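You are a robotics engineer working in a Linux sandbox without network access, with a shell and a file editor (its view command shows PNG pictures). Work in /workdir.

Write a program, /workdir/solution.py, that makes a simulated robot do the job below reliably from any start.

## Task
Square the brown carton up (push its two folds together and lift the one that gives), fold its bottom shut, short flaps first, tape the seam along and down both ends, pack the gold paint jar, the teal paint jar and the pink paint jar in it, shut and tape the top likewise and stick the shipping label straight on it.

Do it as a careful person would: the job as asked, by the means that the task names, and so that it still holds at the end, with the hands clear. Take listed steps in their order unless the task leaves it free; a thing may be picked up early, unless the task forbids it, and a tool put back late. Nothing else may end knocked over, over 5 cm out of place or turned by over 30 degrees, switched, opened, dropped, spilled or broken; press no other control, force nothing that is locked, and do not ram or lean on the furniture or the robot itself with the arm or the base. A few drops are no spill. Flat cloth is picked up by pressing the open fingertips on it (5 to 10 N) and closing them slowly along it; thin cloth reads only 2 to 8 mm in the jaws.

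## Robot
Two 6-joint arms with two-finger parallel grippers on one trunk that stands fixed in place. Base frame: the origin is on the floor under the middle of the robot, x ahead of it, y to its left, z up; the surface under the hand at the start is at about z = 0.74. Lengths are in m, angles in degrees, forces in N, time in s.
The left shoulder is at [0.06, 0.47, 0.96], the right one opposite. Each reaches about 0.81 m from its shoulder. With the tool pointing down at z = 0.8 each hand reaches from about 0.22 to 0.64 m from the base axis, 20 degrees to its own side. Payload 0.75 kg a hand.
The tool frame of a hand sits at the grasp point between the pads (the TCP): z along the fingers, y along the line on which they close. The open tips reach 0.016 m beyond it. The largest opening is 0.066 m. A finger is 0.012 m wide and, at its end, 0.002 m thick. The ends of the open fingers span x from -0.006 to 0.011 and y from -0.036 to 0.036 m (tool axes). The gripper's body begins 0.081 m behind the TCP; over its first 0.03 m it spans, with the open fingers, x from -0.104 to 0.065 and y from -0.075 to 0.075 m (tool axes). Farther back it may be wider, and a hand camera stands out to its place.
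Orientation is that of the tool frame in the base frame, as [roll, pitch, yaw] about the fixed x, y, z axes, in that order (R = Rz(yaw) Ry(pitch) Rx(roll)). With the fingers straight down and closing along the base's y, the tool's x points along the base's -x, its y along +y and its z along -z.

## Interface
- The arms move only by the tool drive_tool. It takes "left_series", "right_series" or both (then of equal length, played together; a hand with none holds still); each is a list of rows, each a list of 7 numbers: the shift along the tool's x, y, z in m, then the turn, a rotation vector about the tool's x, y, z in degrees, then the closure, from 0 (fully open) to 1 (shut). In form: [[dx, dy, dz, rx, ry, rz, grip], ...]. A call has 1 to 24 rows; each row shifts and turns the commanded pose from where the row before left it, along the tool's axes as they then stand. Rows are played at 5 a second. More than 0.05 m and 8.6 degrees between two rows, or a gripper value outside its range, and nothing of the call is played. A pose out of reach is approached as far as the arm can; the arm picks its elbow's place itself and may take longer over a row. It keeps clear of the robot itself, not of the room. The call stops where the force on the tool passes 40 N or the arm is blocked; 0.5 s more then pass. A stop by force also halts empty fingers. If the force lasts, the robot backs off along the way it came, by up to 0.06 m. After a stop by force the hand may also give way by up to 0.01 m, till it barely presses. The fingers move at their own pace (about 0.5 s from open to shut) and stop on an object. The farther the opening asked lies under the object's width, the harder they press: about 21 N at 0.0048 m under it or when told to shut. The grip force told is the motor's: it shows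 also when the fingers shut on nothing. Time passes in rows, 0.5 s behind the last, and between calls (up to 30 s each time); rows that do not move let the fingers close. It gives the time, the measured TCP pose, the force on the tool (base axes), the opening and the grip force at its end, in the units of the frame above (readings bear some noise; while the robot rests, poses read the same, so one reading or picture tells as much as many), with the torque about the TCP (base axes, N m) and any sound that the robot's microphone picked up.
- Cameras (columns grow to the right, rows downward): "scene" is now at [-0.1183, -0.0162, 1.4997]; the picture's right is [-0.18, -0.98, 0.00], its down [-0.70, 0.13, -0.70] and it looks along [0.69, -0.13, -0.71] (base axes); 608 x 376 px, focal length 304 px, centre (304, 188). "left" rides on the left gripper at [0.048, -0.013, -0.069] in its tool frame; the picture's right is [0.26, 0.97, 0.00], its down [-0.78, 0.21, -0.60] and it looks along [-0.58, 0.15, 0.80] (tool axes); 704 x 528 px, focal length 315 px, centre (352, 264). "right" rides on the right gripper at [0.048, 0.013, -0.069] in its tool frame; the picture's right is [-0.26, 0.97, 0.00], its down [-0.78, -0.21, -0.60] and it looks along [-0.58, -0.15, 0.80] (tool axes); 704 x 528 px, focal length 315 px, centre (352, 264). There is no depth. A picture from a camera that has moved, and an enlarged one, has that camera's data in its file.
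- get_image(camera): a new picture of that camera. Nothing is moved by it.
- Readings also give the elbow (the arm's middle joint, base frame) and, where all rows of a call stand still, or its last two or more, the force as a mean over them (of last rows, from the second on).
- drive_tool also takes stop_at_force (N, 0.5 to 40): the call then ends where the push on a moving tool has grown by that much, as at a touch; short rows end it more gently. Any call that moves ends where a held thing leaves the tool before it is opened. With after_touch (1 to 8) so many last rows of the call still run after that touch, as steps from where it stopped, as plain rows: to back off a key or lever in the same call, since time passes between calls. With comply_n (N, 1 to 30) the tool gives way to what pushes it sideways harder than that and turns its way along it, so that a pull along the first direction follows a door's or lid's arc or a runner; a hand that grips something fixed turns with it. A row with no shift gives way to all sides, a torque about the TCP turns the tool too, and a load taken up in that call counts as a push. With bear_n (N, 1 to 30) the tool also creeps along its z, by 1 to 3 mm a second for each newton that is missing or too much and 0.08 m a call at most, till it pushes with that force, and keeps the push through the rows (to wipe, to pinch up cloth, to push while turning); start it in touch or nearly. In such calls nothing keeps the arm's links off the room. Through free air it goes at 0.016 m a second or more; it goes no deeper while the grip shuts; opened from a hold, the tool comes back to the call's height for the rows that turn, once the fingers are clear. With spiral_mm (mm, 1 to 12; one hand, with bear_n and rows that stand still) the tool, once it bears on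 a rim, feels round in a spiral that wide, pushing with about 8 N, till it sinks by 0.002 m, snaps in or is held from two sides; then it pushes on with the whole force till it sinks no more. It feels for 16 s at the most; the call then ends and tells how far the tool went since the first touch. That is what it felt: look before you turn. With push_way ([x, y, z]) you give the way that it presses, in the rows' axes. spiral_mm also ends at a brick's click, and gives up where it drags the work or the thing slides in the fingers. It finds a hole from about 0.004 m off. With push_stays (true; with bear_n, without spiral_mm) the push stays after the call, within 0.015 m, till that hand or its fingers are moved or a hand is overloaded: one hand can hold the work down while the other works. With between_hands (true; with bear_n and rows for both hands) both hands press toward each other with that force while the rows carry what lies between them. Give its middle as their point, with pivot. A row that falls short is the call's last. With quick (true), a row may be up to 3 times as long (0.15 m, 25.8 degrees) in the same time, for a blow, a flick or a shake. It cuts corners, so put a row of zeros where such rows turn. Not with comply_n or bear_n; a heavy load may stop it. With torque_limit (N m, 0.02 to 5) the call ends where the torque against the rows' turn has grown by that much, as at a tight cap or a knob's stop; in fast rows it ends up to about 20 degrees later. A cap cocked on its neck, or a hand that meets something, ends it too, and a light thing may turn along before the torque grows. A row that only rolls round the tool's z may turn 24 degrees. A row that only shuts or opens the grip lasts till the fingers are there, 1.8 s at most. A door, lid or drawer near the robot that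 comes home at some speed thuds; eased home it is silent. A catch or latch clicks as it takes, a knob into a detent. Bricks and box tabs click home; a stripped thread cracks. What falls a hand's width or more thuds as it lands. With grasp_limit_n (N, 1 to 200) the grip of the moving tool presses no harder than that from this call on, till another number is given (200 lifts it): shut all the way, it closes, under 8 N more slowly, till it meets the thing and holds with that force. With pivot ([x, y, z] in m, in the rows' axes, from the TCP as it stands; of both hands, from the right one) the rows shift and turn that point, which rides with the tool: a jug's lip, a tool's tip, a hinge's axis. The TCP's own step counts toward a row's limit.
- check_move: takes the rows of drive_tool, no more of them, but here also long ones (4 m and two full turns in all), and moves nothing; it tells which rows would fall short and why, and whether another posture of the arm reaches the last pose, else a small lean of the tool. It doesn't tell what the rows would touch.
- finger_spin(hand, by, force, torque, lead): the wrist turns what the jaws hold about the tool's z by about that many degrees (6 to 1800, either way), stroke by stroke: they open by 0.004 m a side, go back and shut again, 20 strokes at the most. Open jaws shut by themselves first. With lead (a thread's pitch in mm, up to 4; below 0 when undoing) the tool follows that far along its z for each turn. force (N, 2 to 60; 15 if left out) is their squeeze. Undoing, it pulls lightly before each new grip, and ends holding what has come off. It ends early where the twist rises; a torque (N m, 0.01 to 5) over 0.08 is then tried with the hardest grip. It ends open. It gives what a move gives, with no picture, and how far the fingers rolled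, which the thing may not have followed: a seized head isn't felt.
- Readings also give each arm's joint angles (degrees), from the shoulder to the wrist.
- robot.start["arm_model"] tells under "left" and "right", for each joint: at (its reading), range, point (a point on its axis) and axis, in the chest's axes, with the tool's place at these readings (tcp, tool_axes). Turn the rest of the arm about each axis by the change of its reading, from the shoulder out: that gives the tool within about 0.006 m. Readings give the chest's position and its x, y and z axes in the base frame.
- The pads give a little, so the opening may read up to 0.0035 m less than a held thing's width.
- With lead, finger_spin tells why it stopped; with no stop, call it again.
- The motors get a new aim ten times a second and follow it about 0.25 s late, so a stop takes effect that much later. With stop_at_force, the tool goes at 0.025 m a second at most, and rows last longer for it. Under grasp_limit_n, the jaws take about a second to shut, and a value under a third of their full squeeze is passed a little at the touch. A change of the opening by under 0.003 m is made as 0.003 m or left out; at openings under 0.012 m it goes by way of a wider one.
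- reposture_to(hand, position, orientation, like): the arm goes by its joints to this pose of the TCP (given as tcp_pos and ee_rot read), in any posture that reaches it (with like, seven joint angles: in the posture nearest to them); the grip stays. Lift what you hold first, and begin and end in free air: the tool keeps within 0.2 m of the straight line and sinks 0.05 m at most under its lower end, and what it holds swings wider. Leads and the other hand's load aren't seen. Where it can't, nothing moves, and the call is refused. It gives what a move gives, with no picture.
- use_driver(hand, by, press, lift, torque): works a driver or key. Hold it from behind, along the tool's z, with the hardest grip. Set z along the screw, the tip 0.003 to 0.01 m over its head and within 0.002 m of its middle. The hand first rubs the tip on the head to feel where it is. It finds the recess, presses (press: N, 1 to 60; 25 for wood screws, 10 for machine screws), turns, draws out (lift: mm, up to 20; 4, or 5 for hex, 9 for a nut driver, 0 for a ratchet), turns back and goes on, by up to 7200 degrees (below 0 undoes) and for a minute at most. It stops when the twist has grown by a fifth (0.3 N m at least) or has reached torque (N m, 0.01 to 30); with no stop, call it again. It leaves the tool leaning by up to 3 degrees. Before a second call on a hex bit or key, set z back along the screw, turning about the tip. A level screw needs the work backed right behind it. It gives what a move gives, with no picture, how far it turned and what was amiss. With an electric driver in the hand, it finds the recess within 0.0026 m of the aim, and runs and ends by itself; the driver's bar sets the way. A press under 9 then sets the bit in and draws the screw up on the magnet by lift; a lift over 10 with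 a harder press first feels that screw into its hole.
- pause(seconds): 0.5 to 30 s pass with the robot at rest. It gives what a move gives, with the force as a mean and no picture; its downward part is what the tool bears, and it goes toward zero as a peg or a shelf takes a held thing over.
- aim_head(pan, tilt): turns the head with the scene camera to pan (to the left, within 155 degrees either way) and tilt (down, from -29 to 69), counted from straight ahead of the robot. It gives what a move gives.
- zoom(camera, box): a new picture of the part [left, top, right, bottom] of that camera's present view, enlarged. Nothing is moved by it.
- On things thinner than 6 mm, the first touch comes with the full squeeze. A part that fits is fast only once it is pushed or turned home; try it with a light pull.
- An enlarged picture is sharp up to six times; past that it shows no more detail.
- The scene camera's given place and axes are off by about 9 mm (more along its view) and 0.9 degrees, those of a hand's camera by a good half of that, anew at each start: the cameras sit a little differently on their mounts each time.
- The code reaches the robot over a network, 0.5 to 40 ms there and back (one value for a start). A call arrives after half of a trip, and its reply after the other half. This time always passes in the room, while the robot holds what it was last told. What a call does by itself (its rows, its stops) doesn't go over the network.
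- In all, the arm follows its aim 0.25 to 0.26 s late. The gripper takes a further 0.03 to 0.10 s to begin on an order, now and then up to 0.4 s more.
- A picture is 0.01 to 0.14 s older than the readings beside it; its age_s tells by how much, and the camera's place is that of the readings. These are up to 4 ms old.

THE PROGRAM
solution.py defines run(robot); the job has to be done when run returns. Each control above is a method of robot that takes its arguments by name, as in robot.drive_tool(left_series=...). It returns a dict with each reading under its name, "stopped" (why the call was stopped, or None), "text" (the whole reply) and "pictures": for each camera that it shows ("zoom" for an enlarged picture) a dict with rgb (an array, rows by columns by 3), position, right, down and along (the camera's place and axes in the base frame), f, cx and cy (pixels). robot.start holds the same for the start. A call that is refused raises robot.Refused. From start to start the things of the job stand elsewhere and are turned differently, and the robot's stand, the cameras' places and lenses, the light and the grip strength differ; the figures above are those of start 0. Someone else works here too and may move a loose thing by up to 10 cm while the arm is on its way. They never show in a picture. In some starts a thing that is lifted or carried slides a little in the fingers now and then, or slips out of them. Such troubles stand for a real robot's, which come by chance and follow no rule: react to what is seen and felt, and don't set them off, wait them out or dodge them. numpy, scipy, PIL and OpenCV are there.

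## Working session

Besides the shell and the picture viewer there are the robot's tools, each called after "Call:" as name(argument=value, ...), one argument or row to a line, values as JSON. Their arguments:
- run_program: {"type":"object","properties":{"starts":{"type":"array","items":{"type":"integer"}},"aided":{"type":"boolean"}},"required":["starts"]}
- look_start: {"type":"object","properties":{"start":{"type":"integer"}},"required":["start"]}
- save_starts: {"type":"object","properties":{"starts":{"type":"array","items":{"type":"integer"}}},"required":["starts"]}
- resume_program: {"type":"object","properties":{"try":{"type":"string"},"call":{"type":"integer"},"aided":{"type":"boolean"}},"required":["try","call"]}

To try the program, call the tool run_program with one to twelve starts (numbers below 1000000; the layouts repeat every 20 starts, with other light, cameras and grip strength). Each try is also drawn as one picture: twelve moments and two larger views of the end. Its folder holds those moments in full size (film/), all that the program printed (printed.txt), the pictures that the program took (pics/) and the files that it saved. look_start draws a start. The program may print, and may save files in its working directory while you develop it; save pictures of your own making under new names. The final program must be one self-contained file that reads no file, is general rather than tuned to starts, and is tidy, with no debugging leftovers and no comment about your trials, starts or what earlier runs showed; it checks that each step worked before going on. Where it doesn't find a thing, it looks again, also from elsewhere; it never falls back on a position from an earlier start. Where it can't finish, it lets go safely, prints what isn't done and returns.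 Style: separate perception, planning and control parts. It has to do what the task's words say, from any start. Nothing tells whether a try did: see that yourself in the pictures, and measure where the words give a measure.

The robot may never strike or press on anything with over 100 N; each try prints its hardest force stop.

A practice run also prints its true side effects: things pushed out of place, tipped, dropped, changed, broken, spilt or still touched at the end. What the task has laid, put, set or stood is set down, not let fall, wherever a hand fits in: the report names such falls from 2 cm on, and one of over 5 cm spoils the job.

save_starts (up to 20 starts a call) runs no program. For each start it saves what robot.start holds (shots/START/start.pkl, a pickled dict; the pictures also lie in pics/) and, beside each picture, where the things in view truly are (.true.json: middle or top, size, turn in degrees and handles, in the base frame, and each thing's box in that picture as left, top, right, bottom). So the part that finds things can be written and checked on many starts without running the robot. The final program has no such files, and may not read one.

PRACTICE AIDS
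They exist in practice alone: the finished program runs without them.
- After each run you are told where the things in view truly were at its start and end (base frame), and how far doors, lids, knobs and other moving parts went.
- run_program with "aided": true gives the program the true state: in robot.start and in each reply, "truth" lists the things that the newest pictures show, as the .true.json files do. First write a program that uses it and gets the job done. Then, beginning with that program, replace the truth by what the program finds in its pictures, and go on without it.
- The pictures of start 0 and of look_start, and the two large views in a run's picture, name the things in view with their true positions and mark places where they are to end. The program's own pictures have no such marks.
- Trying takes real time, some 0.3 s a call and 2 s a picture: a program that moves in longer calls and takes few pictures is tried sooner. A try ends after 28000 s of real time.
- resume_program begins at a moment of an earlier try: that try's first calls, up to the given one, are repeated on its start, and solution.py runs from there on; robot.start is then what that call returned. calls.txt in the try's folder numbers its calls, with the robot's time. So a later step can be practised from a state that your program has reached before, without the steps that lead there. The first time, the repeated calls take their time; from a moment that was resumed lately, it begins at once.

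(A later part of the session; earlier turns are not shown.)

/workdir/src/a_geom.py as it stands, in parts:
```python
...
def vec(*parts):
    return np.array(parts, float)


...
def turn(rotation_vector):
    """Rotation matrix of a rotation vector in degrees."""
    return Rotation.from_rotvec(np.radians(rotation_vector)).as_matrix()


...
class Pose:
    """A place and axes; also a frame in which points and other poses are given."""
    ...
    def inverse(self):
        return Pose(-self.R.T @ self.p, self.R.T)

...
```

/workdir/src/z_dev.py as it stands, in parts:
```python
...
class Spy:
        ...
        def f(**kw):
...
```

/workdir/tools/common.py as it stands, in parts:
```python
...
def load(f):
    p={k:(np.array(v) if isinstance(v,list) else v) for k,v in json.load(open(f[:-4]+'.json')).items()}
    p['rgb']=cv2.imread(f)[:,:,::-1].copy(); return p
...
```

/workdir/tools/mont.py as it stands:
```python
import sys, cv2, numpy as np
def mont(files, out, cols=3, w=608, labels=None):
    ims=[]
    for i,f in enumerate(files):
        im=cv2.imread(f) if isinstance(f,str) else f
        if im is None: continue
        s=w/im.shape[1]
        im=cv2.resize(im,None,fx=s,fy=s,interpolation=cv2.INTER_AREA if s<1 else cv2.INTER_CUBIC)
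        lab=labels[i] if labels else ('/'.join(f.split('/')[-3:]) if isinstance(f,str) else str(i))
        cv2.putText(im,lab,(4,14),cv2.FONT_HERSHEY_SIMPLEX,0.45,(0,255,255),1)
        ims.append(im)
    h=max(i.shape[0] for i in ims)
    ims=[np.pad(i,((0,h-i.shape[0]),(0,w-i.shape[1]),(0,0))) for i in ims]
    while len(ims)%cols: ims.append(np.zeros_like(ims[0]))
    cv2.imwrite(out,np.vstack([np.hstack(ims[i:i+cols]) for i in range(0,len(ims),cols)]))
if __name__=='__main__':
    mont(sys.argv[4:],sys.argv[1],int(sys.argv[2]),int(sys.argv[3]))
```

Call:
run_program(
  starts=[0,1,2,3,4,5,6,7,8,9],
  aided=true,
)

```text
start 0: the program ran to its end; ended at 19 s after 20 calls; force stops 0; side effects: none; picture: runs/086_start0/film.png
truly, at the start (base frame, m): brown carton middle [0.302, -0.197, 0.742], turned -87.0 degrees; gold paint jar middle [0.435, 0.032, 0.772], turned -5.0 degrees; brown carton inside top [0.26, -0.199, 0.818], turned -87.0 degrees; teal paint jar middle [0.349, 0.06, 0.772], turned 4.0 degrees; pink paint jar middle [0.36, -0.034, 0.772], turned -32.0 degrees; shipping label middle [0.536, 0.032, 0.815], turned -88.0 degrees; purple t-shirt middle [0.349, 0.253, 0.761], its own corners (two of the hem, then the upper outer ends) [[0.306, 0.245, 0.745], [0.292, 0.272, 0.742], [0.335, 0.208, 0.741], [0.292, 0.327, 0.741]], the middle of its top edge [0.388, 0.242, 0.746], 27% lying open; brown carton left top flap middle [0.382, -0.157, 0.748], turned to 0.0 degrees (shut 90.0, open 0.0); brown carton front top flap middle [0.388, -0.192, 0.742], turned to 0.0 degrees (shut 90.0, open 0.0); brown carton left wall middle [0.3, -0.162, 0.748], turned to 2.0 degrees (shut 90.0, open 0.0); brown carton back top flap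 middle [0.396, -0.342, 0.751], turned to 0.0 degrees (shut 90.0, open 0.0); label feeder middle [0.562, 0.033, 0.777], turned -88.0 degrees; brown carton back wall middle [0.31, -0.346, 0.751], turned to 178.0 degrees (shut 90.0, open 0.0); brown carton left bottom flap middle [0.217, -0.166, 0.748], turned to 0.0 degrees (shut 90.0, open 0.0); brown carton back bottom flap middle [0.223, -0.351, 0.751], turned to 0.0 degrees (shut 90.0, open 0.0); carton leaflet middle [0.637, -0.276, 0.873], turned -94.0 degrees
truly, at the end (base frame, m): 
truly, parts that move: brown carton left top flap turns from 90 (shut) to 0 (open) degrees: 0 at the start, 0 to 0 on the way, 0 at the end; brown carton front top flap turns from 90 (shut) to 0 (open) degrees: 0 at the start, 0 to 0 on the way, 0 at the end; brown carton left wall turns from 90 (shut) to 0 (open) degrees: 2 at the start, 2 to 2 on the way, 2 at the end; brown carton back top flap turns from 90 (shut) to 0 (open) degrees: 0 at the start, 0 to 0 on the way, 0 at the end; brown carton back wall turns from 90 (shut) to 0 (open) degrees: 178 at the start, 178 to 178 on the way, 178 at the end; brown carton left bottom flap turns from 90 (shut) to 0 (open) degrees: 0 at the start, 0 to 0 on the way, 0 at the end; brown carton back bottom flap turns from 90 (shut) to 0 (open) degrees: 0 at the start, 0 to 0 on the way, 0 at the end

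start 1: the program ran to its end; ended at 19 s after 20 calls; force stops 0; side effects: none; picture: runs/086_start1/film.png
truly, at the start (base frame, m): brown carton middle [0.41, -0.223, 0.742], turned -99.0 degrees; gold paint jar middle [0.353, 0.092, 0.772], turned 133.0 degrees; brown carton inside top [0.368, -0.216, 0.818], turned -99.0 degrees; teal paint jar middle [0.503, 0.153, 0.772], turned 133.0 degrees; pink paint jar middle [0.468, -0.009, 0.772], turned -176.0 degrees; shipping label middle [0.622, 0.057, 0.815], turned -99.0 degrees; brown carton left bottom flap middle [0.334, -0.175, 0.748], turned to 0.0 degrees (shut 90.0, open 0.0); brown carton front bottom flap middle [0.325, -0.209, 0.742], turned to 0.0 degrees (shut 90.0, open 0.0); brown carton left wall middle [0.416, -0.189, 0.748], turned to 2.0 degrees (shut 90.0, open 0.0); brown carton back bottom flap middle [0.3, -0.357, 0.751], turned to 0.0 degrees (shut 90.0, open 0.0); brown carton back wall middle [0.385, -0.371, 0.751], turned to 178.0 degrees (shut 90.0, open 0.0); brown carton left top flap middle [0.497, -0.202, 0.748], turned to 0.0 degrees (shut 90.0, open 0.0); brown carton front top flap middle [0.495, -0.238, 0.742], turned to 0.0 degrees (shut 90.0, open 0.0); brown carton back top flap middle [0.471, -0.385, 0.751], turned to 0.0 degrees (shut 90.0, open 0.0); carton leaflet middle [0.697, -0.25, 0.873], turned -90.0 degrees; purple t-shirt middle [0.399, 0.303, 0.761], its own corners (two of the hem, then the upper outer ends) [[0.356, 0.295, 0.745], [0.342, 0.322, 0.742], [0.385, 0.258, 0.741], [0.342, 0.376, 0.741]], the middle of its top edge [0.438, 0.292, 0.746], 27% lying open
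truly, at the end (base frame, m): 
truly, parts that move: brown carton left bottom flap turns from 90 (shut) to 0 (open) degrees: 0 at the start, 0 to 0 on the way, 0 at the end; brown carton front bottom flap turns from 90 (shut) to 0 (open) degrees: 0 at the start, 0 to 0 on the way, 0 at the end; brown carton left wall turns from 90 (shut) to 0 (open) degrees: 2 at the start, 2 to 2 on the way, 2 at the end; brown carton back bottom flap turns from 90 (shut) to 0 (open) degrees: 0 at the start, 0 to 0 on the way, 0 at the end; brown carton back wall turns from 90 (shut) to 0 (open) degrees: 178 at the start, 178 to 178 on the way, 178 at the end; brown carton left top flap turns from 90 (shut) to 0 (open) degrees: 0 at the start, 0 to 0 on the way, 0 at the end; brown carton front top flap turns from 90 (shut) to 0 (open) degrees: 0 at the start, 0 to 0 on the way, 0 at the end; brown carton back top flap turns from 90 (shut) to 0 (open) degrees: 0 at the start, 0 to 0 on the way, 0 at the end

start 2: the program ran to its end; ended at 18 s after 20 calls; force stops 0; side effects: none; picture: runs/086_start2/film.png
truly, at the start (base frame, m): brown carton middle [0.378, -0.175, 0.742], turned -90.0 degrees; gold paint jar middle [0.423, 0.154, 0.772], turned 150.0 degrees; brown carton inside top [0.336, -0.175, 0.818], turned -90.0 degrees; teal paint jar middle [0.307, 0.054, 0.772], turned 155.0 degrees; pink paint jar middle [0.405, -0.013, 0.772], turned -124.0 degrees; shipping label middle [0.52, 0.08, 0.815], turned -90.0 degrees; label feeder middle [0.546, 0.08, 0.777], turned -90.0 degrees; brown carton back wall middle [0.378, -0.325, 0.751], turned to 178.0 degrees (shut 90.0, open 0.0); brown carton left wall middle [0.378, -0.14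, 0.748], turned to 2.0 degrees (shut 90.0, open 0.0); brown carton back bottom flap middle [0.292, -0.325, 0.751], turned to 0.0 degrees (shut 90.0, open 0.0); brown carton back top flap middle [0.464, -0.325, 0.751], turned to 0.0 degrees (shut 90.0, open 0.0); brown carton front bottom flap middle [0.292, -0.175, 0.742], turned to 0.0 degrees (shut 90.0, open 0.0); brown carton front top flap middle [0.464, -0.175, 0.742], turned to 0.0 degrees (shut 90.0, open 0.0); brown carton left bottom flap middle [0.296, -0.14, 0.748], turned to 0.0 degrees (shut 90.0, open 0.0); brown carton left top flap middle [0.46, -0.14, 0.748], turned to 0.0 degrees (shut 90.0, open 0.0); purple t-shirt middle [0.349, 0.303, 0.761], its own corners (two of the hem, then the upper outer ends) [[0.306, 0.295, 0.745], [0.292, 0.322, 0.742], [0.335, 0.258, 0.741], [0.292, 0.376, 0.741]], the middle of its top edge [0.388, 0.292, 0.746], 27% lying open
truly, at the end (base frame, m): 
truly, parts that move: brown carton back wall turns from 90 (shut) to 0 (open) degrees: 178 at the start, 178 to 178 on the way, 178 at the end; brown carton left wall turns from 90 (shut) to 0 (open) degrees: 2 at the start, 2 to 2 on the way, 2 at the end; brown carton back bottom flap turns from 90 (shut) to 0 (open) degrees: 0 at the start, 0 to 0 on the way, 0 at the end; brown carton back top flap turns from 90 (shut) to 0 (open) degrees: 0 at the start, 0 to 0 on the way, 0 at the end; brown carton front bottom flap turns from 90 (shut) to 0 (open) degrees: 0 at the start, 0 to 0 on the way, 0 at the end; brown carton front top flap turns from 90 (shut) to 0 (open) degrees: 0 at the start, 0 to 0 on the way, 0 at the end; brown carton left bottom flap turns from 90 (shut) to 0 (open) degrees: 0 at the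 start, 0 to 0 on the way, 0 at the end; brown carton left top flap turns from 90 (shut) to 0 (open) degrees: 0 at the start, 0 to 0 on the way, 0 at the end

start 3: the program ran to its end; ended at 18 s after 19 calls; force stops 0; side effects: none; picture: runs/086_start3/film.png
truly, at the start (base frame, m): brown carton middle [0.384, -0.034, 0.742], turned -114.0 degrees; gold paint jar middle [0.442, 0.161, 0.772], turned 173.0 degrees; brown carton inside top [0.345, -0.017, 0.818], turned -114.0 degrees; teal paint jar middle [0.394, 0.262, 0.772], turned -50.0 degrees; pink paint jar middle [0.309, 0.227, 0.772], turned 51.0 degrees; shipping label middle [0.557, 0.248, 0.815], turned -104.0 degrees; brown carton left wall middle [0.398, -0.002, 0.748], turned to 2.0 degrees (shut 90.0, open 0.0); brown carton left bottom flap middle [0.323, 0.032, 0.748], turned to 0.0 degrees (shut 90.0, open 0.0); brown carton front bottom flap middle [0.305, 0.001, 0.742], turned to 0.0 degrees (shut 90.0, open 0.0); brown carton left top flap middle [0.473, -0.035, 0.748], turned to 0.0 degrees (shut 90.0, open 0.0); brown carton front top flap middle [0.463, -0.069, 0.742], turned to 0.0 degrees (shut 90.0, open 0.0); brown carton back wall middle [0.323, -0.171, 0.751], turned to 178.0 degrees (shut 90.0, open 0.0); brown carton back bottom flap middle [0.244, -0.135, 0.751], turned to 0.0 degrees (shut 90.0, open 0.0); label feeder middle [0.582, 0.242, 0.777], turned -104.0 degrees; purple t-shirt middle [0.349, 0.453, 0.761], its own corners (two of the hem, then the upper outer ends) [[0.306, 0.445, 0.745], [0.292, 0.472, 0.742], [0.335, 0.408, 0.741], [0.292, 0.526, 0.741]], the middle of its top edge [0.388, 0.442, 0.746], 27% lying open; folded teal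 t-shirt middle [0.6, 0.471, 0.77], turned -89.0 degrees
truly, at the end (base frame, m): 
truly, parts that move: brown carton left wall turns from 90 (shut) to 0 (open) degrees: 2 at the start, 2 to 2 on the way, 2 at the end; brown carton left bottom flap turns from 90 (shut) to 0 (open) degrees: 0 at the start, 0 to 0 on the way, 0 at the end; brown carton front bottom flap turns from 90 (shut) to 0 (open) degrees: 0 at the start, 0 to 0 on the way, 0 at the end; brown carton left top flap turns from 90 (shut) to 0 (open) degrees: 0 at the start, 0 to 0 on the way, 0 at the end; brown carton front top flap turns from 90 (shut) to 0 (open) degrees: 0 at the start, 0 to 0 on the way, 0 at the end; brown carton back wall turns from 90 (shut) to 0 (open) degrees: 178 at the start, 178 to 178 on the way, 178 at the end; brown carton back bottom flap turns from 90 (shut) to 0 (open) degrees: 0 at the start, 0 to 0 on the way, 0 at the end; brown carton back top flap turns from 90 (shut) to 0 (open) degrees: 0 at the start, 0 to 0 on the way, 0 at the end

start 4: the program crashed; ended at 15 s after 14 calls; force stops 0; side effects: none; picture: runs/086_start4/film.png
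truly, at the start (base frame, m): gold paint jar middle [0.354, 0.198, 0.772], turned 76.0 degrees; brown carton inside top [0.287, -0.15, 0.818], turned -77.0 degrees; teal paint jar middle [0.25, 0.099, 0.772], turned -153.0 degrees; pink paint jar middle [0.356, 0.043, 0.772], turned -96.0 degrees; shipping label middle [0.473, 0.154, 0.815], turned -84.0 degrees; label feeder middle [0.499, 0.157, 0.777], turned -84.0 degrees; brown carton left wall middle [0.32, -0.106, 0.748], turned to 2.0 degrees (shut 90.0, open 0.0); brown carton left bottom flap middle [0.24, -0.124, 0.748], turned to 0.0 degrees (shut 90.0, open 0.0); brown carton front bottom flap middle [0.244, -0.159, 0.742], turned to 0.0 degrees (shut 90.0, open 0.0); brown carton left top flap middle [0.401, -0.088, 0.748], turned to 0.0 degrees (shut 90.0, open 0.0); brown carton front top flap middle [0.412, -0.121, 0.742], turned to 0.0 degrees (shut 90.0, open 0.0); purple t-shirt middle [0.349, 0.353, 0.761], its own corners (two of the hem, then the upper outer ends) [[0.306, 0.345, 0.745], [0.292, 0.372, 0.742], [0.335, 0.308, 0.741], [0.292, 0.426, 0.741]], the middle of its top edge [0.388, 0.342, 0.746], 27% lying open; brown carton back wall middle [0.361, -0.287, 0.751], turned to 178.0 degrees (shut 90.0, open 0.0); brown carton back bottom flap middle [0.276, -0.305, 0.751], turned to 0.0 degrees (shut 90.0, open 0.0); brown carton back top flap middle [0.445, -0.268, 0.751], turned to 0.0 degrees (shut 90.0, open 0.0); carton leaflet middle [0.632, -0.168, 0.873], turned -93.0 degrees
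truly, at the end (base frame, m): 
truly, parts that move: brown carton left wall turns from 90 (shut) to 0 (open) degrees: 2 at the start, 2 to 2 on the way, 2 at the end; brown carton left bottom flap turns from 90 (shut) to 0 (open) degrees: 0 at the start, 0 to 0 on the way, 0 at the end; brown carton front bottom flap turns from 90 (shut) to 0 (open) degrees: 0 at the start, 0 to 0 on the way, 0 at the end; brown carton left top flap turns from 90 (shut) to 0 (open) degrees: 0 at the start, 0 to 0 on the way, 0 at the end; brown carton front top flap turns from 90 (shut) to 0 (open) degrees: 0 at the start, 0 to 0 on the way, 0 at the end; brown carton back wall turns from 90 (shut) to 0 (open) degrees: 178 at the start, 178 to 178 on the way, 178 at the end; brown carton back bottom flap turns from 90 (shut) to 0 (open) degrees: 0 at the start, 0 to 0 on the way, 0 at the end; brown carton back top flap turns from 90 (shut) to 0 (open) degrees: 0 at the start, 0 to 0 on the way, 0 at the end
Traceback (most recent call last):
  File "solution.py", line 739, in run
    P['carton']=d.zoom(np.array(T['brown carton']['centre'])+(0,-.07,0),.3)
                                ~^^^^^^^^^^^^^^^^
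KeyError: 'brown carton'

start 5: the program ran to its end; ended at 18 s after 20 calls; force stops 0; side effects: none; picture: runs/086_start5/film.png
truly, at the start (base frame, m): brown carton middle [0.434, -0.163, 0.742], turned -94.0 degrees; gold paint jar middle [0.418, 0.122, 0.772], turned 7.0 degrees; brown carton inside top [0.392, -0.16, 0.818], turned -94.0 degrees; teal paint jar middle [0.329, 0.074, 0.772], turned -33.0 degrees; pink paint jar middle [0.45, 0.039, 0.772], turned 170.0 degrees; shipping label middle [0.618, 0.073, 0.815], turned -72.0 degrees; brown carton front bottom flap middle [0.348, -0.157, 0.742], turned to 0.0 degrees (shut 90.0, open 0.0); brown carton left bottom flap middle [0.354, -0.122, 0.748], turned to 0.0 degrees (shut 90.0, open 0.0); brown carton left wall middle [0.436, -0.128, 0.748], turned to 2.0 degrees (shut 90.0, open 0.0); brown carton back bottom flap middle [0.339, -0.307, 0.751], turned to 0.0 degrees (shut 90.0, open 0.0); brown carton back wall middle [0.425, -0.312, 0.751], turned to 178.0 degrees (shut 90.0, open 0.0); brown carton left top flap middle [0.519, -0.133, 0.748], turned to 0.0 degrees (shut 90.0, open 0.0); brown carton front top flap middle [0.52, -0.168, 0.742], turned to 0.0 degrees (shut 90.0, open 0.0); brown carton back top flap middle [0.511, -0.318, 0.751], turned to 0.0 degrees (shut 90.0, open 0.0); carton leaflet middle [0.673, -0.232, 0.873], turned -92.0 degrees; purple t-shirt middle [0.399, 0.303, 0.761], its own corners (two of the hem, then the upper outer ends) [[0.356, 0.295, 0.745], [0.342, 0.322, 0.742], [0.385, 0.258, 0.741], [0.342, 0.377, 0.741]], the middle of its top edge [0.438, 0.292, 0.746], 27% lying open
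truly, at the end (base frame, m): 
truly, parts that move: brown carton front bottom flap turns from 90 (shut) to 0 (open) degrees: 0 at the start, 0 to 0 on the way, 0 at the end; brown carton left bottom flap turns from 90 (shut) to 0 (open) degrees: 0 at the start, 0 to 0 on the way, 0 at the end; brown carton left wall turns from 90 (shut) to 0 (open) degrees: 2 at the start, 2 to 2 on the way, 2 at the end; brown carton back bottom flap turns from 90 (shut) to 0 (open) degrees: 0 at the start, 0 to 0 on the way, 0 at the end; brown carton back wall turns from 90 (shut) to 0 (open) degrees: 178 at the start, 178 to 178 on the way, 178 at the end; brown carton left top flap turns from 90 (shut) to 0 (open) degrees: 0 at the start, 0 to 0 on the way, 0 at the end; brown carton front top flap turns from 90 (shut) to 0 (open) degrees: 0 at the start, 0 to 0 on the way, 0 at the end; brown carton back top flap turns from 90 (shut) to 0 (open) degrees: 0 at the start, 0 to 0 on the way, 0 at the end

start 6: the program ran to its end; ended at 19 s after 19 calls; force stops 0; side effects: none; picture: runs/086_start6/film.png
truly, at the start (base frame, m): brown carton middle [0.368, -0.191, 0.742], turned -72.0 degrees; gold paint jar middle [0.335, -0.01, 0.772], turned -80.0 degrees; brown carton inside top [0.328, -0.204, 0.818], turned -72.0 degrees; teal paint jar middle [0.349, 0.176, 0.772], turned 82.0 degrees; pink paint jar middle [0.419, 0.08, 0.772], turned -131.0 degrees; shipping label middle [0.548, 0.093, 0.815], turned -92.0 degrees; brown carton left wall middle [0.357, -0.157, 0.748], turned to 2.0 degrees (shut 90.0, open 0.0); brown carton left bottom flap middle [0.279, -0.184, 0.748], turned to 0.0 degrees (shut 90.0, open 0.0); brown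 carton front bottom flap middle [0.286, -0.218, 0.742], turned to 0.0 degrees (shut 90.0, open 0.0); brown carton left top flap middle [0.435, -0.131, 0.748], turned to 0.0 degrees (shut 90.0, open 0.0); brown carton front top flap middle [0.45, -0.163, 0.742], turned to 0.0 degrees (shut 90.0, open 0.0); brown carton back wall middle [0.415, -0.333, 0.751], turned to 178.0 degrees (shut 90.0, open 0.0); brown carton back bottom flap middle [0.334, -0.36, 0.751], turned to 0.0 degrees (shut 90.0, open 0.0); brown carton back top flap middle [0.497, -0.306, 0.751], turned to 0.0 degrees (shut 90.0, open 0.0); purple t-shirt middle [0.399, 0.303, 0.761], its own corners (two of the hem, then the upper outer ends) [[0.356, 0.295, 0.745], [0.342, 0.322, 0.742], [0.385, 0.258, 0.741], [0.342, 0.377, 0.741]], the middle of its top edge [0.438, 0.292, 0.746], 27% lying open; label feeder middle [0.574, 0.092, 0.777], turned -92.0 degrees
truly, at the end (base frame, m): 
truly, parts that move: brown carton left wall turns from 90 (shut) to 0 (open) degrees: 2 at the start, 2 to 2 on the way, 2 at the end; brown carton left bottom flap turns from 90 (shut) to 0 (open) degrees: 0 at the start, 0 to 0 on the way, 0 at the end; brown carton front bottom flap turns from 90 (shut) to 0 (open) degrees: 0 at the start, 0 to 0 on the way, 0 at the end; brown carton left top flap turns from 90 (shut) to 0 (open) degrees: 0 at the start, 0 to 0 on the way, 0 at the end; brown carton front top flap turns from 90 (shut) to 0 (open) degrees: 0 at the start, 0 to 0 on the way, 0 at the end; brown carton back wall turns from 90 (shut) to 0 (open) degrees: 178 at the start, 178 to 178 on the way, 178 at the end; brown carton back bottom flap turns from 90 (shut) to 0 (open) degrees: 0 at the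 start, 0 to 0 on the way, 0 at the end; brown carton back top flap turns from 90 (shut) to 0 (open) degrees: 0 at the start, 0 to 0 on the way, 0 at the end

start 7: the program ran to its end; ended at 18 s after 20 calls; force stops 0; side effects: none; picture: runs/086_start7/film.png
truly, at the start (base frame, m): brown carton middle [0.383, -0.164, 0.742], turned -100.0 degrees; gold paint jar middle [0.291, 0.005, 0.772], turned 151.0 degrees; brown carton inside top [0.341, -0.157, 0.818], turned -100.0 degrees; teal paint jar middle [0.441, 0.114, 0.772], turned -15.0 degrees; pink paint jar middle [0.451, 0.014, 0.772], turned -36.0 degrees; shipping label middle [0.567, 0.008, 0.815], turned -98.0 degrees; brown carton back wall middle [0.356, -0.312, 0.751], turned to 178.0 degrees (shut 90.0, open 0.0); brown carton back bottom flap middle [0.271, -0.297, 0.751], turned to 0.0 degrees (shut 90.0, open 0.0); brown carton left wall middle [0.389, -0.13, 0.748], turned to 2.0 degrees (shut 90.0, open 0.0); brown carton front bottom flap middle [0.298, -0.149, 0.742], turned to 0.0 degrees (shut 90.0, open 0.0); brown carton left bottom flap middle [0.308, -0.115, 0.748], turned to 0.0 degrees (shut 90.0, open 0.0); purple t-shirt middle [0.349, 0.253, 0.761], its own corners (two of the hem, then the upper outer ends) [[0.306, 0.245, 0.745], [0.292, 0.272, 0.742], [0.335, 0.208, 0.741], [0.292, 0.327, 0.741]], the middle of its top edge [0.388, 0.242, 0.746], 27% lying open; brown carton back top flap middle [0.441, -0.327, 0.751], turned to 0.0 degrees (shut 90.0, open 0.0); brown carton front top flap middle [0.468, -0.18, 0.742], turned to 0.0 degrees (shut 90.0, open 0.0); brown carton left top flap middle [0.47, -0.144, 0.748], turned to 0.0 degrees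 (shut 90.0, open 0.0); carton leaflet middle [0.633, -0.294, 0.873], turned -89.0 degrees
truly, at the end (base frame, m): 
truly, parts that move: brown carton back wall turns from 90 (shut) to 0 (open) degrees: 178 at the start, 178 to 178 on the way, 178 at the end; brown carton back bottom flap turns from 90 (shut) to 0 (open) degrees: 0 at the start, 0 to 0 on the way, 0 at the end; brown carton left wall turns from 90 (shut) to 0 (open) degrees: 2 at the start, 2 to 2 on the way, 2 at the end; brown carton front bottom flap turns from 90 (shut) to 0 (open) degrees: 0 at the start, 0 to 0 on the way, 0 at the end; brown carton left bottom flap turns from 90 (shut) to 0 (open) degrees: 0 at the start, 0 to 0 on the way, 0 at the end; brown carton back top flap turns from 90 (shut) to 0 (open) degrees: 0 at the start, 0 to 0 on the way, 0 at the end; brown carton front top flap turns from 90 (shut) to 0 (open) degrees: 0 at the start, 0 to 0 on the way, 0 at the end; brown carton left top flap turns from 90 (shut) to 0 (open) degrees: 0 at the start, 0 to 0 on the way, 0 at the end

start 8: the program ran to its end; ended at 19 s after 19 calls; force stops 0; side effects: none; picture: runs/086_start8/film.png
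truly, at the start (base frame, m): brown carton middle [0.424, -0.06, 0.742], turned -99.0 degrees; gold paint jar middle [0.356, 0.224, 0.772], turned 163.0 degrees; brown carton inside top [0.383, -0.053, 0.818], turned -99.0 degrees; teal paint jar middle [0.45, 0.155, 0.772], turned -125.0 degrees; pink paint jar middle [0.459, 0.326, 0.772], turned -110.0 degrees; shipping label middle [0.59, 0.205, 0.815], turned -54.0 degrees; brown carton left bottom flap middle [0.348, -0.012, 0.748], turned to 0.0 degrees (shut 90.0, open 0.0); brown carton front bottom flap middle [0.339, -0.046, 0.742], turned to 0.0 degrees (shut 90.0, open 0.0); brown carton back bottom flap middle [0.315, -0.194, 0.751], turned to 0.0 degrees (shut 90.0, open 0.0); brown carton left wall middle [0.43, -0.025, 0.748], turned to 2.0 degrees (shut 90.0, open 0.0); brown carton back wall middle [0.4, -0.208, 0.751], turned to 178.0 degrees (shut 90.0, open 0.0); brown carton left top flap middle [0.511, -0.039, 0.748], turned to 0.0 degrees (shut 90.0, open 0.0); purple t-shirt middle [0.399, 0.453, 0.761], its own corners (two of the hem, then the upper outer ends) [[0.356, 0.445, 0.745], [0.342, 0.472, 0.742], [0.385, 0.408, 0.741], [0.342, 0.526, 0.741]], the middle of its top edge [0.438, 0.442, 0.746], 27% lying open; brown carton front top flap middle [0.509, -0.074, 0.742], turned to 0.0 degrees (shut 90.0, open 0.0); brown carton back top flap middle [0.485, -0.222, 0.751], turned to 0.0 degrees (shut 90.0, open 0.0); label feeder middle [0.611, 0.22, 0.777], turned -54.0 degrees
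truly, at the end (base frame, m): 
truly, parts that move: brown carton left bottom flap turns from 90 (shut) to 0 (open) degrees: 0 at the start, 0 to 0 on the way, 0 at the end; brown carton front bottom flap turns from 90 (shut) to 0 (open) degrees: 0 at the start, 0 to 0 on the way, 0 at the end; brown carton back bottom flap turns from 90 (shut) to 0 (open) degrees: 0 at the start, 0 to 0 on the way, 0 at the end; brown carton left wall turns from 90 (shut) to 0 (open) degrees: 2 at the start, 2 to 2 on the way, 2 at the end; brown carton back wall turns from 90 (shut) to 0 (open) degrees: 178 at the start, 178 to 178 on the way, 178 at the end; brown carton left top flap turns from 90 (shut) to 0 (open) degrees: 0 at the start, 0 to 0 on the way, 0 at the end; brown carton front top flap turns from 90 (shut) to 0 (open) degrees: 0 at the start, 0 to 0 on the way, 0 at the end; brown carton back top flap turns from 90 (shut) to 0 (open) degrees: 0 at the start, 0 to 0 on the way, 0 at the end

start 9: the program ran to its end; ended at 19 s after 19 calls; force stops 0; side effects: none; picture: runs/086_start9/film.png
truly, at the start (base frame, m): brown carton middle [0.398, -0.108, 0.742], turned -103.0 degrees; gold paint jar middle [0.366, 0.097, 0.772], turned -163.0 degrees; brown carton inside top [0.357, -0.099, 0.818], turned -103.0 degrees; teal paint jar middle [0.286, 0.204, 0.772], turned -113.0 degrees; pink paint jar middle [0.41, 0.192, 0.772], turned -81.0 degrees; shipping label middle [0.55, 0.098, 0.815], turned -63.0 degrees; brown carton front bottom flap middle [0.314, -0.09, 0.742], turned to 0.0 degrees (shut 90.0, open 0.0); brown carton left bottom flap middle [0.326, -0.056, 0.748], turned to 0.0 degrees (shut 90.0, open 0.0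); brown carton back bottom flap middle [0.281, -0.236, 0.751], turned to 0.0 degrees (shut 90.0, open 0.0); brown carton left wall middle [0.406, -0.074, 0.748], turned to 2.0 degrees (shut 90.0, open 0.0); brown carton back wall middle [0.365, -0.255, 0.751], turned to 178.0 degrees (shut 90.0, open 0.0); brown carton front top flap middle [0.482, -0.127, 0.742], turned to 0.0 degrees (shut 90.0, open 0.0); brown carton left top flap middle [0.486, -0.092, 0.748], turned to 0.0 degrees (shut 90.0, open 0.0); brown carton back top flap middle [0.45, -0.274, 0.751], turned to 0.0 degrees (shut 90.0, open 0.0); purple t-shirt middle [0.349, 0.353, 0.761], its own corners (two of the hem, then the upper outer ends) [[0.306, 0.345, 0.745], [0.292, 0.372, 0.742], [0.335, 0.308, 0.741], [0.292, 0.426, 0.741]], the middle of its top edge [0.388, 0.342, 0.746], 27% lying open; label feeder middle [0.573, 0.11, 0.777], turned -63.0 degrees
truly, at the end (base frame, m): 
truly, parts that move: brown carton front bottom flap turns from 90 (shut) to 0 (open) degrees: 0 at the start, 0 to 0 on the way, 0 at the end; brown carton left bottom flap turns from 90 (shut) to 0 (open) degrees: 0 at the start, 0 to 0 on the way, 0 at the end; brown carton back bottom flap turns from 90 (shut) to 0 (open) degrees: 0 at the start, 0 to 0 on the way, 0 at the end; brown carton left wall turns from 90 (shut) to 0 (open) degrees: 2 at the start, 2 to 2 on the way, 2 at the end; brown carton back wall turns from 90 (shut) to 0 (open) degrees: 178 at the start, 178 to 178 on the way, 178 at the end; brown carton front top flap turns from 90 (shut) to 0 (open) degrees: 0 at the start, 0 to 0 on the way, 0 at the end; brown carton left top flap turns from 90 (shut) to 0 (open) degrees: 0 at the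 start, 0 to 0 on the way, 0 at the end; brown carton back top flap turns from 90 (shut) to 0 (open) degrees: 0 at the start, 0 to 0 on the way, 0 at the end
```

```bash
cd /workdir
cat > tools/calib0.py <<'E'
import pickle,glob,sys,numpy as np,cv2
exec(open('/workdir/src/a_geom.py').read())
np.set_printoptions(precision=4,suppress=True,linewidth=200)
D={f.split('start')[1].split('/')[0]:pickle.load(open(f,'rb')) for f in sorted(glob.glob('/workdir/runs/086_*/survey.pkl'))}
def cam(p,off):
    C=Pose(p['position'],np.column_stack([p['right'],p['down'],p['along']]))
    return C@Pose(off[:3],turn(off[3:6]))
def proj(p,off,X,fs=1):
    q=cam(p,off).inverse()@X; return np.stack([p['cx']+fs*p['f']*q[...,0]/q[...,2],p['cy']+fs*p['f']*q[...,1]/q[...,2]],-1)-.5
def back(p,uv,z):
    C=cam(p,np.zeros(6)); r=C.R@vec((uv[0]+.5-p['cx'])/p['f'],(uv[1]+.5-p['cy'])/p['f'],1); return C.p+r*(z-C.p[2])/r[2]
if __name__=='__main__':
    d=pickle.load(open('/workdir/runs/085_start0/survey.pkl','rb'))['P']; s=608/900
    print(back(d[0],(71*s,357*s),.833),back(d[0],(838*s,357*s),.833),back(d[1],(585*s,222*s),.833),back(d[2],(321*s,223*s),.833),back(d[3],(123*s,265*s),.833))
    for k,v in D.items(): print(k,v['P'][(0,52)]['f'],{n:(round(p['f']),p['cx'],p['cy'],p['rgb'].shape) for n,p in v['P'].items() if isinstance(n,str)})
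E
python3 tools/calib0.py; python3 tools/mont.py v/a.png 3 608 $(for s in 1 2 3 5 8 9; do ls runs/086_start$s/pics/*_scene.png | sed -n 2p; done) $(for s in 1 3 8; do ls runs/086_start$s/pics/*_scene.png | sed -n 3p; done)
```

```text
[0.1779 0.5965 0.833 ] [ 0.1778 -0.6132  0.833 ] [-0.2434 -0.608   0.833 ] [-0.232   0.6014  0.833 ] [-0.2397 -0.5968  0.833 ]
0 303.8 {'jars': (1062, 328.5, 137.3, (376, 608, 3)), 'label': (1776, 368.3, 386.8, (376, 608, 3)), 'carton': (863, 34.1, 63.0, (376, 608, 3)), 'gun': (1240, 16.3, 361.4, (376, 608, 3))}
1 269.4 {'jars': (1113, 401.1, 194.2, (376, 608, 3)), 'label': (1876, 411.9, 515.3, (376, 608, 3)), 'carton': (925, 10.3, 148.5, (376, 608, 3)), 'gun': (1266, 104.3, 390.1, (376, 608, 3))}
2 310.5 {'jars': (1067, 384.7, 134.8, (376, 608, 3)), 'label': (1743, 458.3, 364.8, (376, 608, 3)), 'carton': (905, 59.2, 125.3, (376, 608, 3)), 'gun': (1229, 96.2, 348.3, (376, 608, 3))}
3 225.0 {'jars': (1069, 570.0, 138.1, (376, 608, 3)), 'label': (1800, 776.0, 424.0, (376, 608, 3)), 'carton': (918, 199.9, 130.9, (376, 608, 3))}
5 241.3 {'jars': (1079, 402.4, 156.7, (376, 608, 3)), 'label': (1857, 446.4, 511.2, (376, 608, 3)), 'carton': (945, 71.0, 168.4, (376, 608, 3)), 'gun': (1260, 136.9, 386.4, (376, 608, 3))}
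6 245.0 {'jars': (1056, 405.3, 125.5, (376, 608, 3)), 'label': (1794, 483.5, 411.4, (376, 608, 3)), 'carton': (903, 40.5, 118.0, (376, 608, 3))}
7 272.4 {'jars': (1067, 358.8, 148.8, (376, 608, 3)), 'label': (1820, 320.7, 435.2, (376, 608, 3)), 'carton': (914, 67.3, 127.6, (376, 608, 3)), 'gun': (1284, 89.6, 411.9, (376, 608, 3))}
8 226.3 {'jars': (1091, 593.2, 178.4, (376, 608, 3)), 'label': (1811, 692.0, 472.0, (376, 608, 3)), 'carton': (935, 173.8, 161.1, (376, 608, 3))}
9 250.0 {'jars': (1041, 503.9, 111.0, (376, 608, 3)), 'label': (1808, 492.0, 412.2, (376, 608, 3)), 'carton': (921, 125.3, 140.1, (376, 608, 3))}
```

View /workdir/v/a.png

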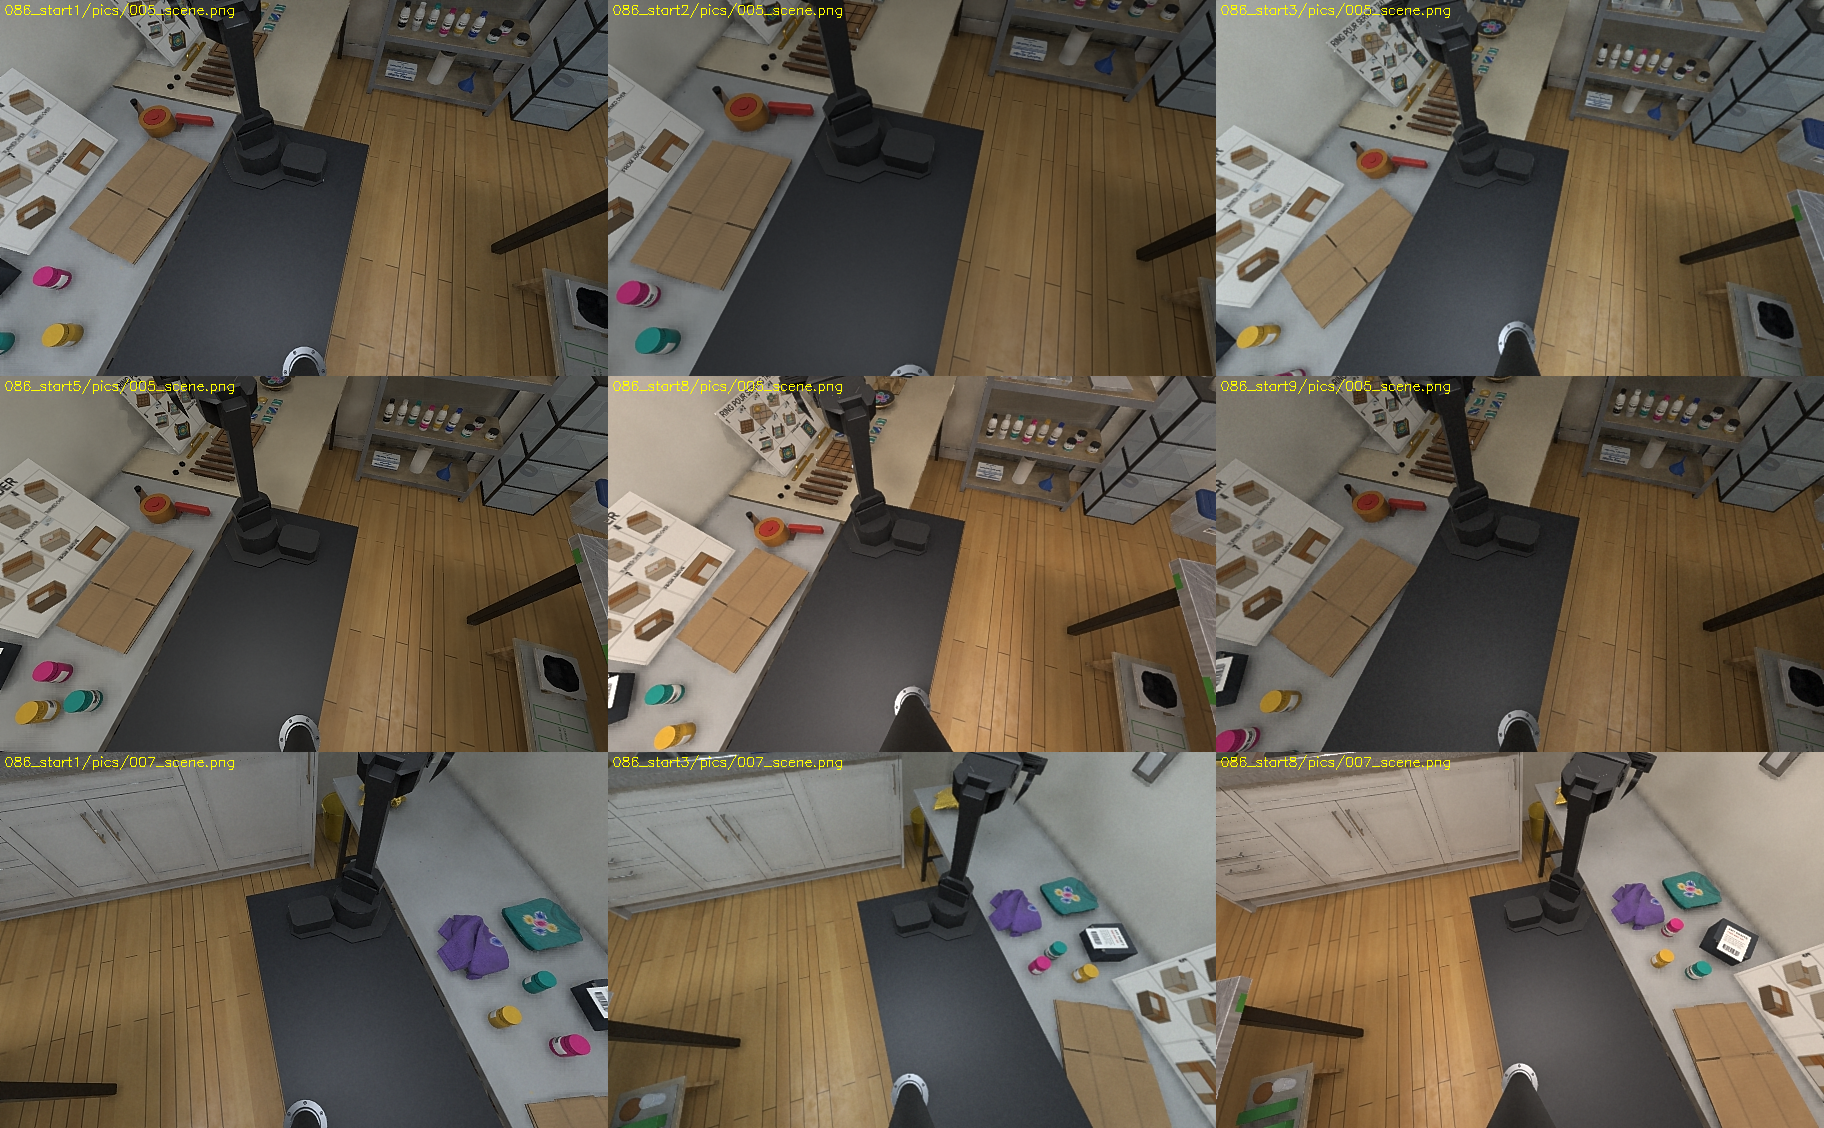

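```bash
cd /workdir && python3 tools/mont.py v/a.png 4 470 $(for s in 0 2 5 7; do ls runs/086_start$s/pics/*_zoom.png; done)
```

```text
(no output)
```

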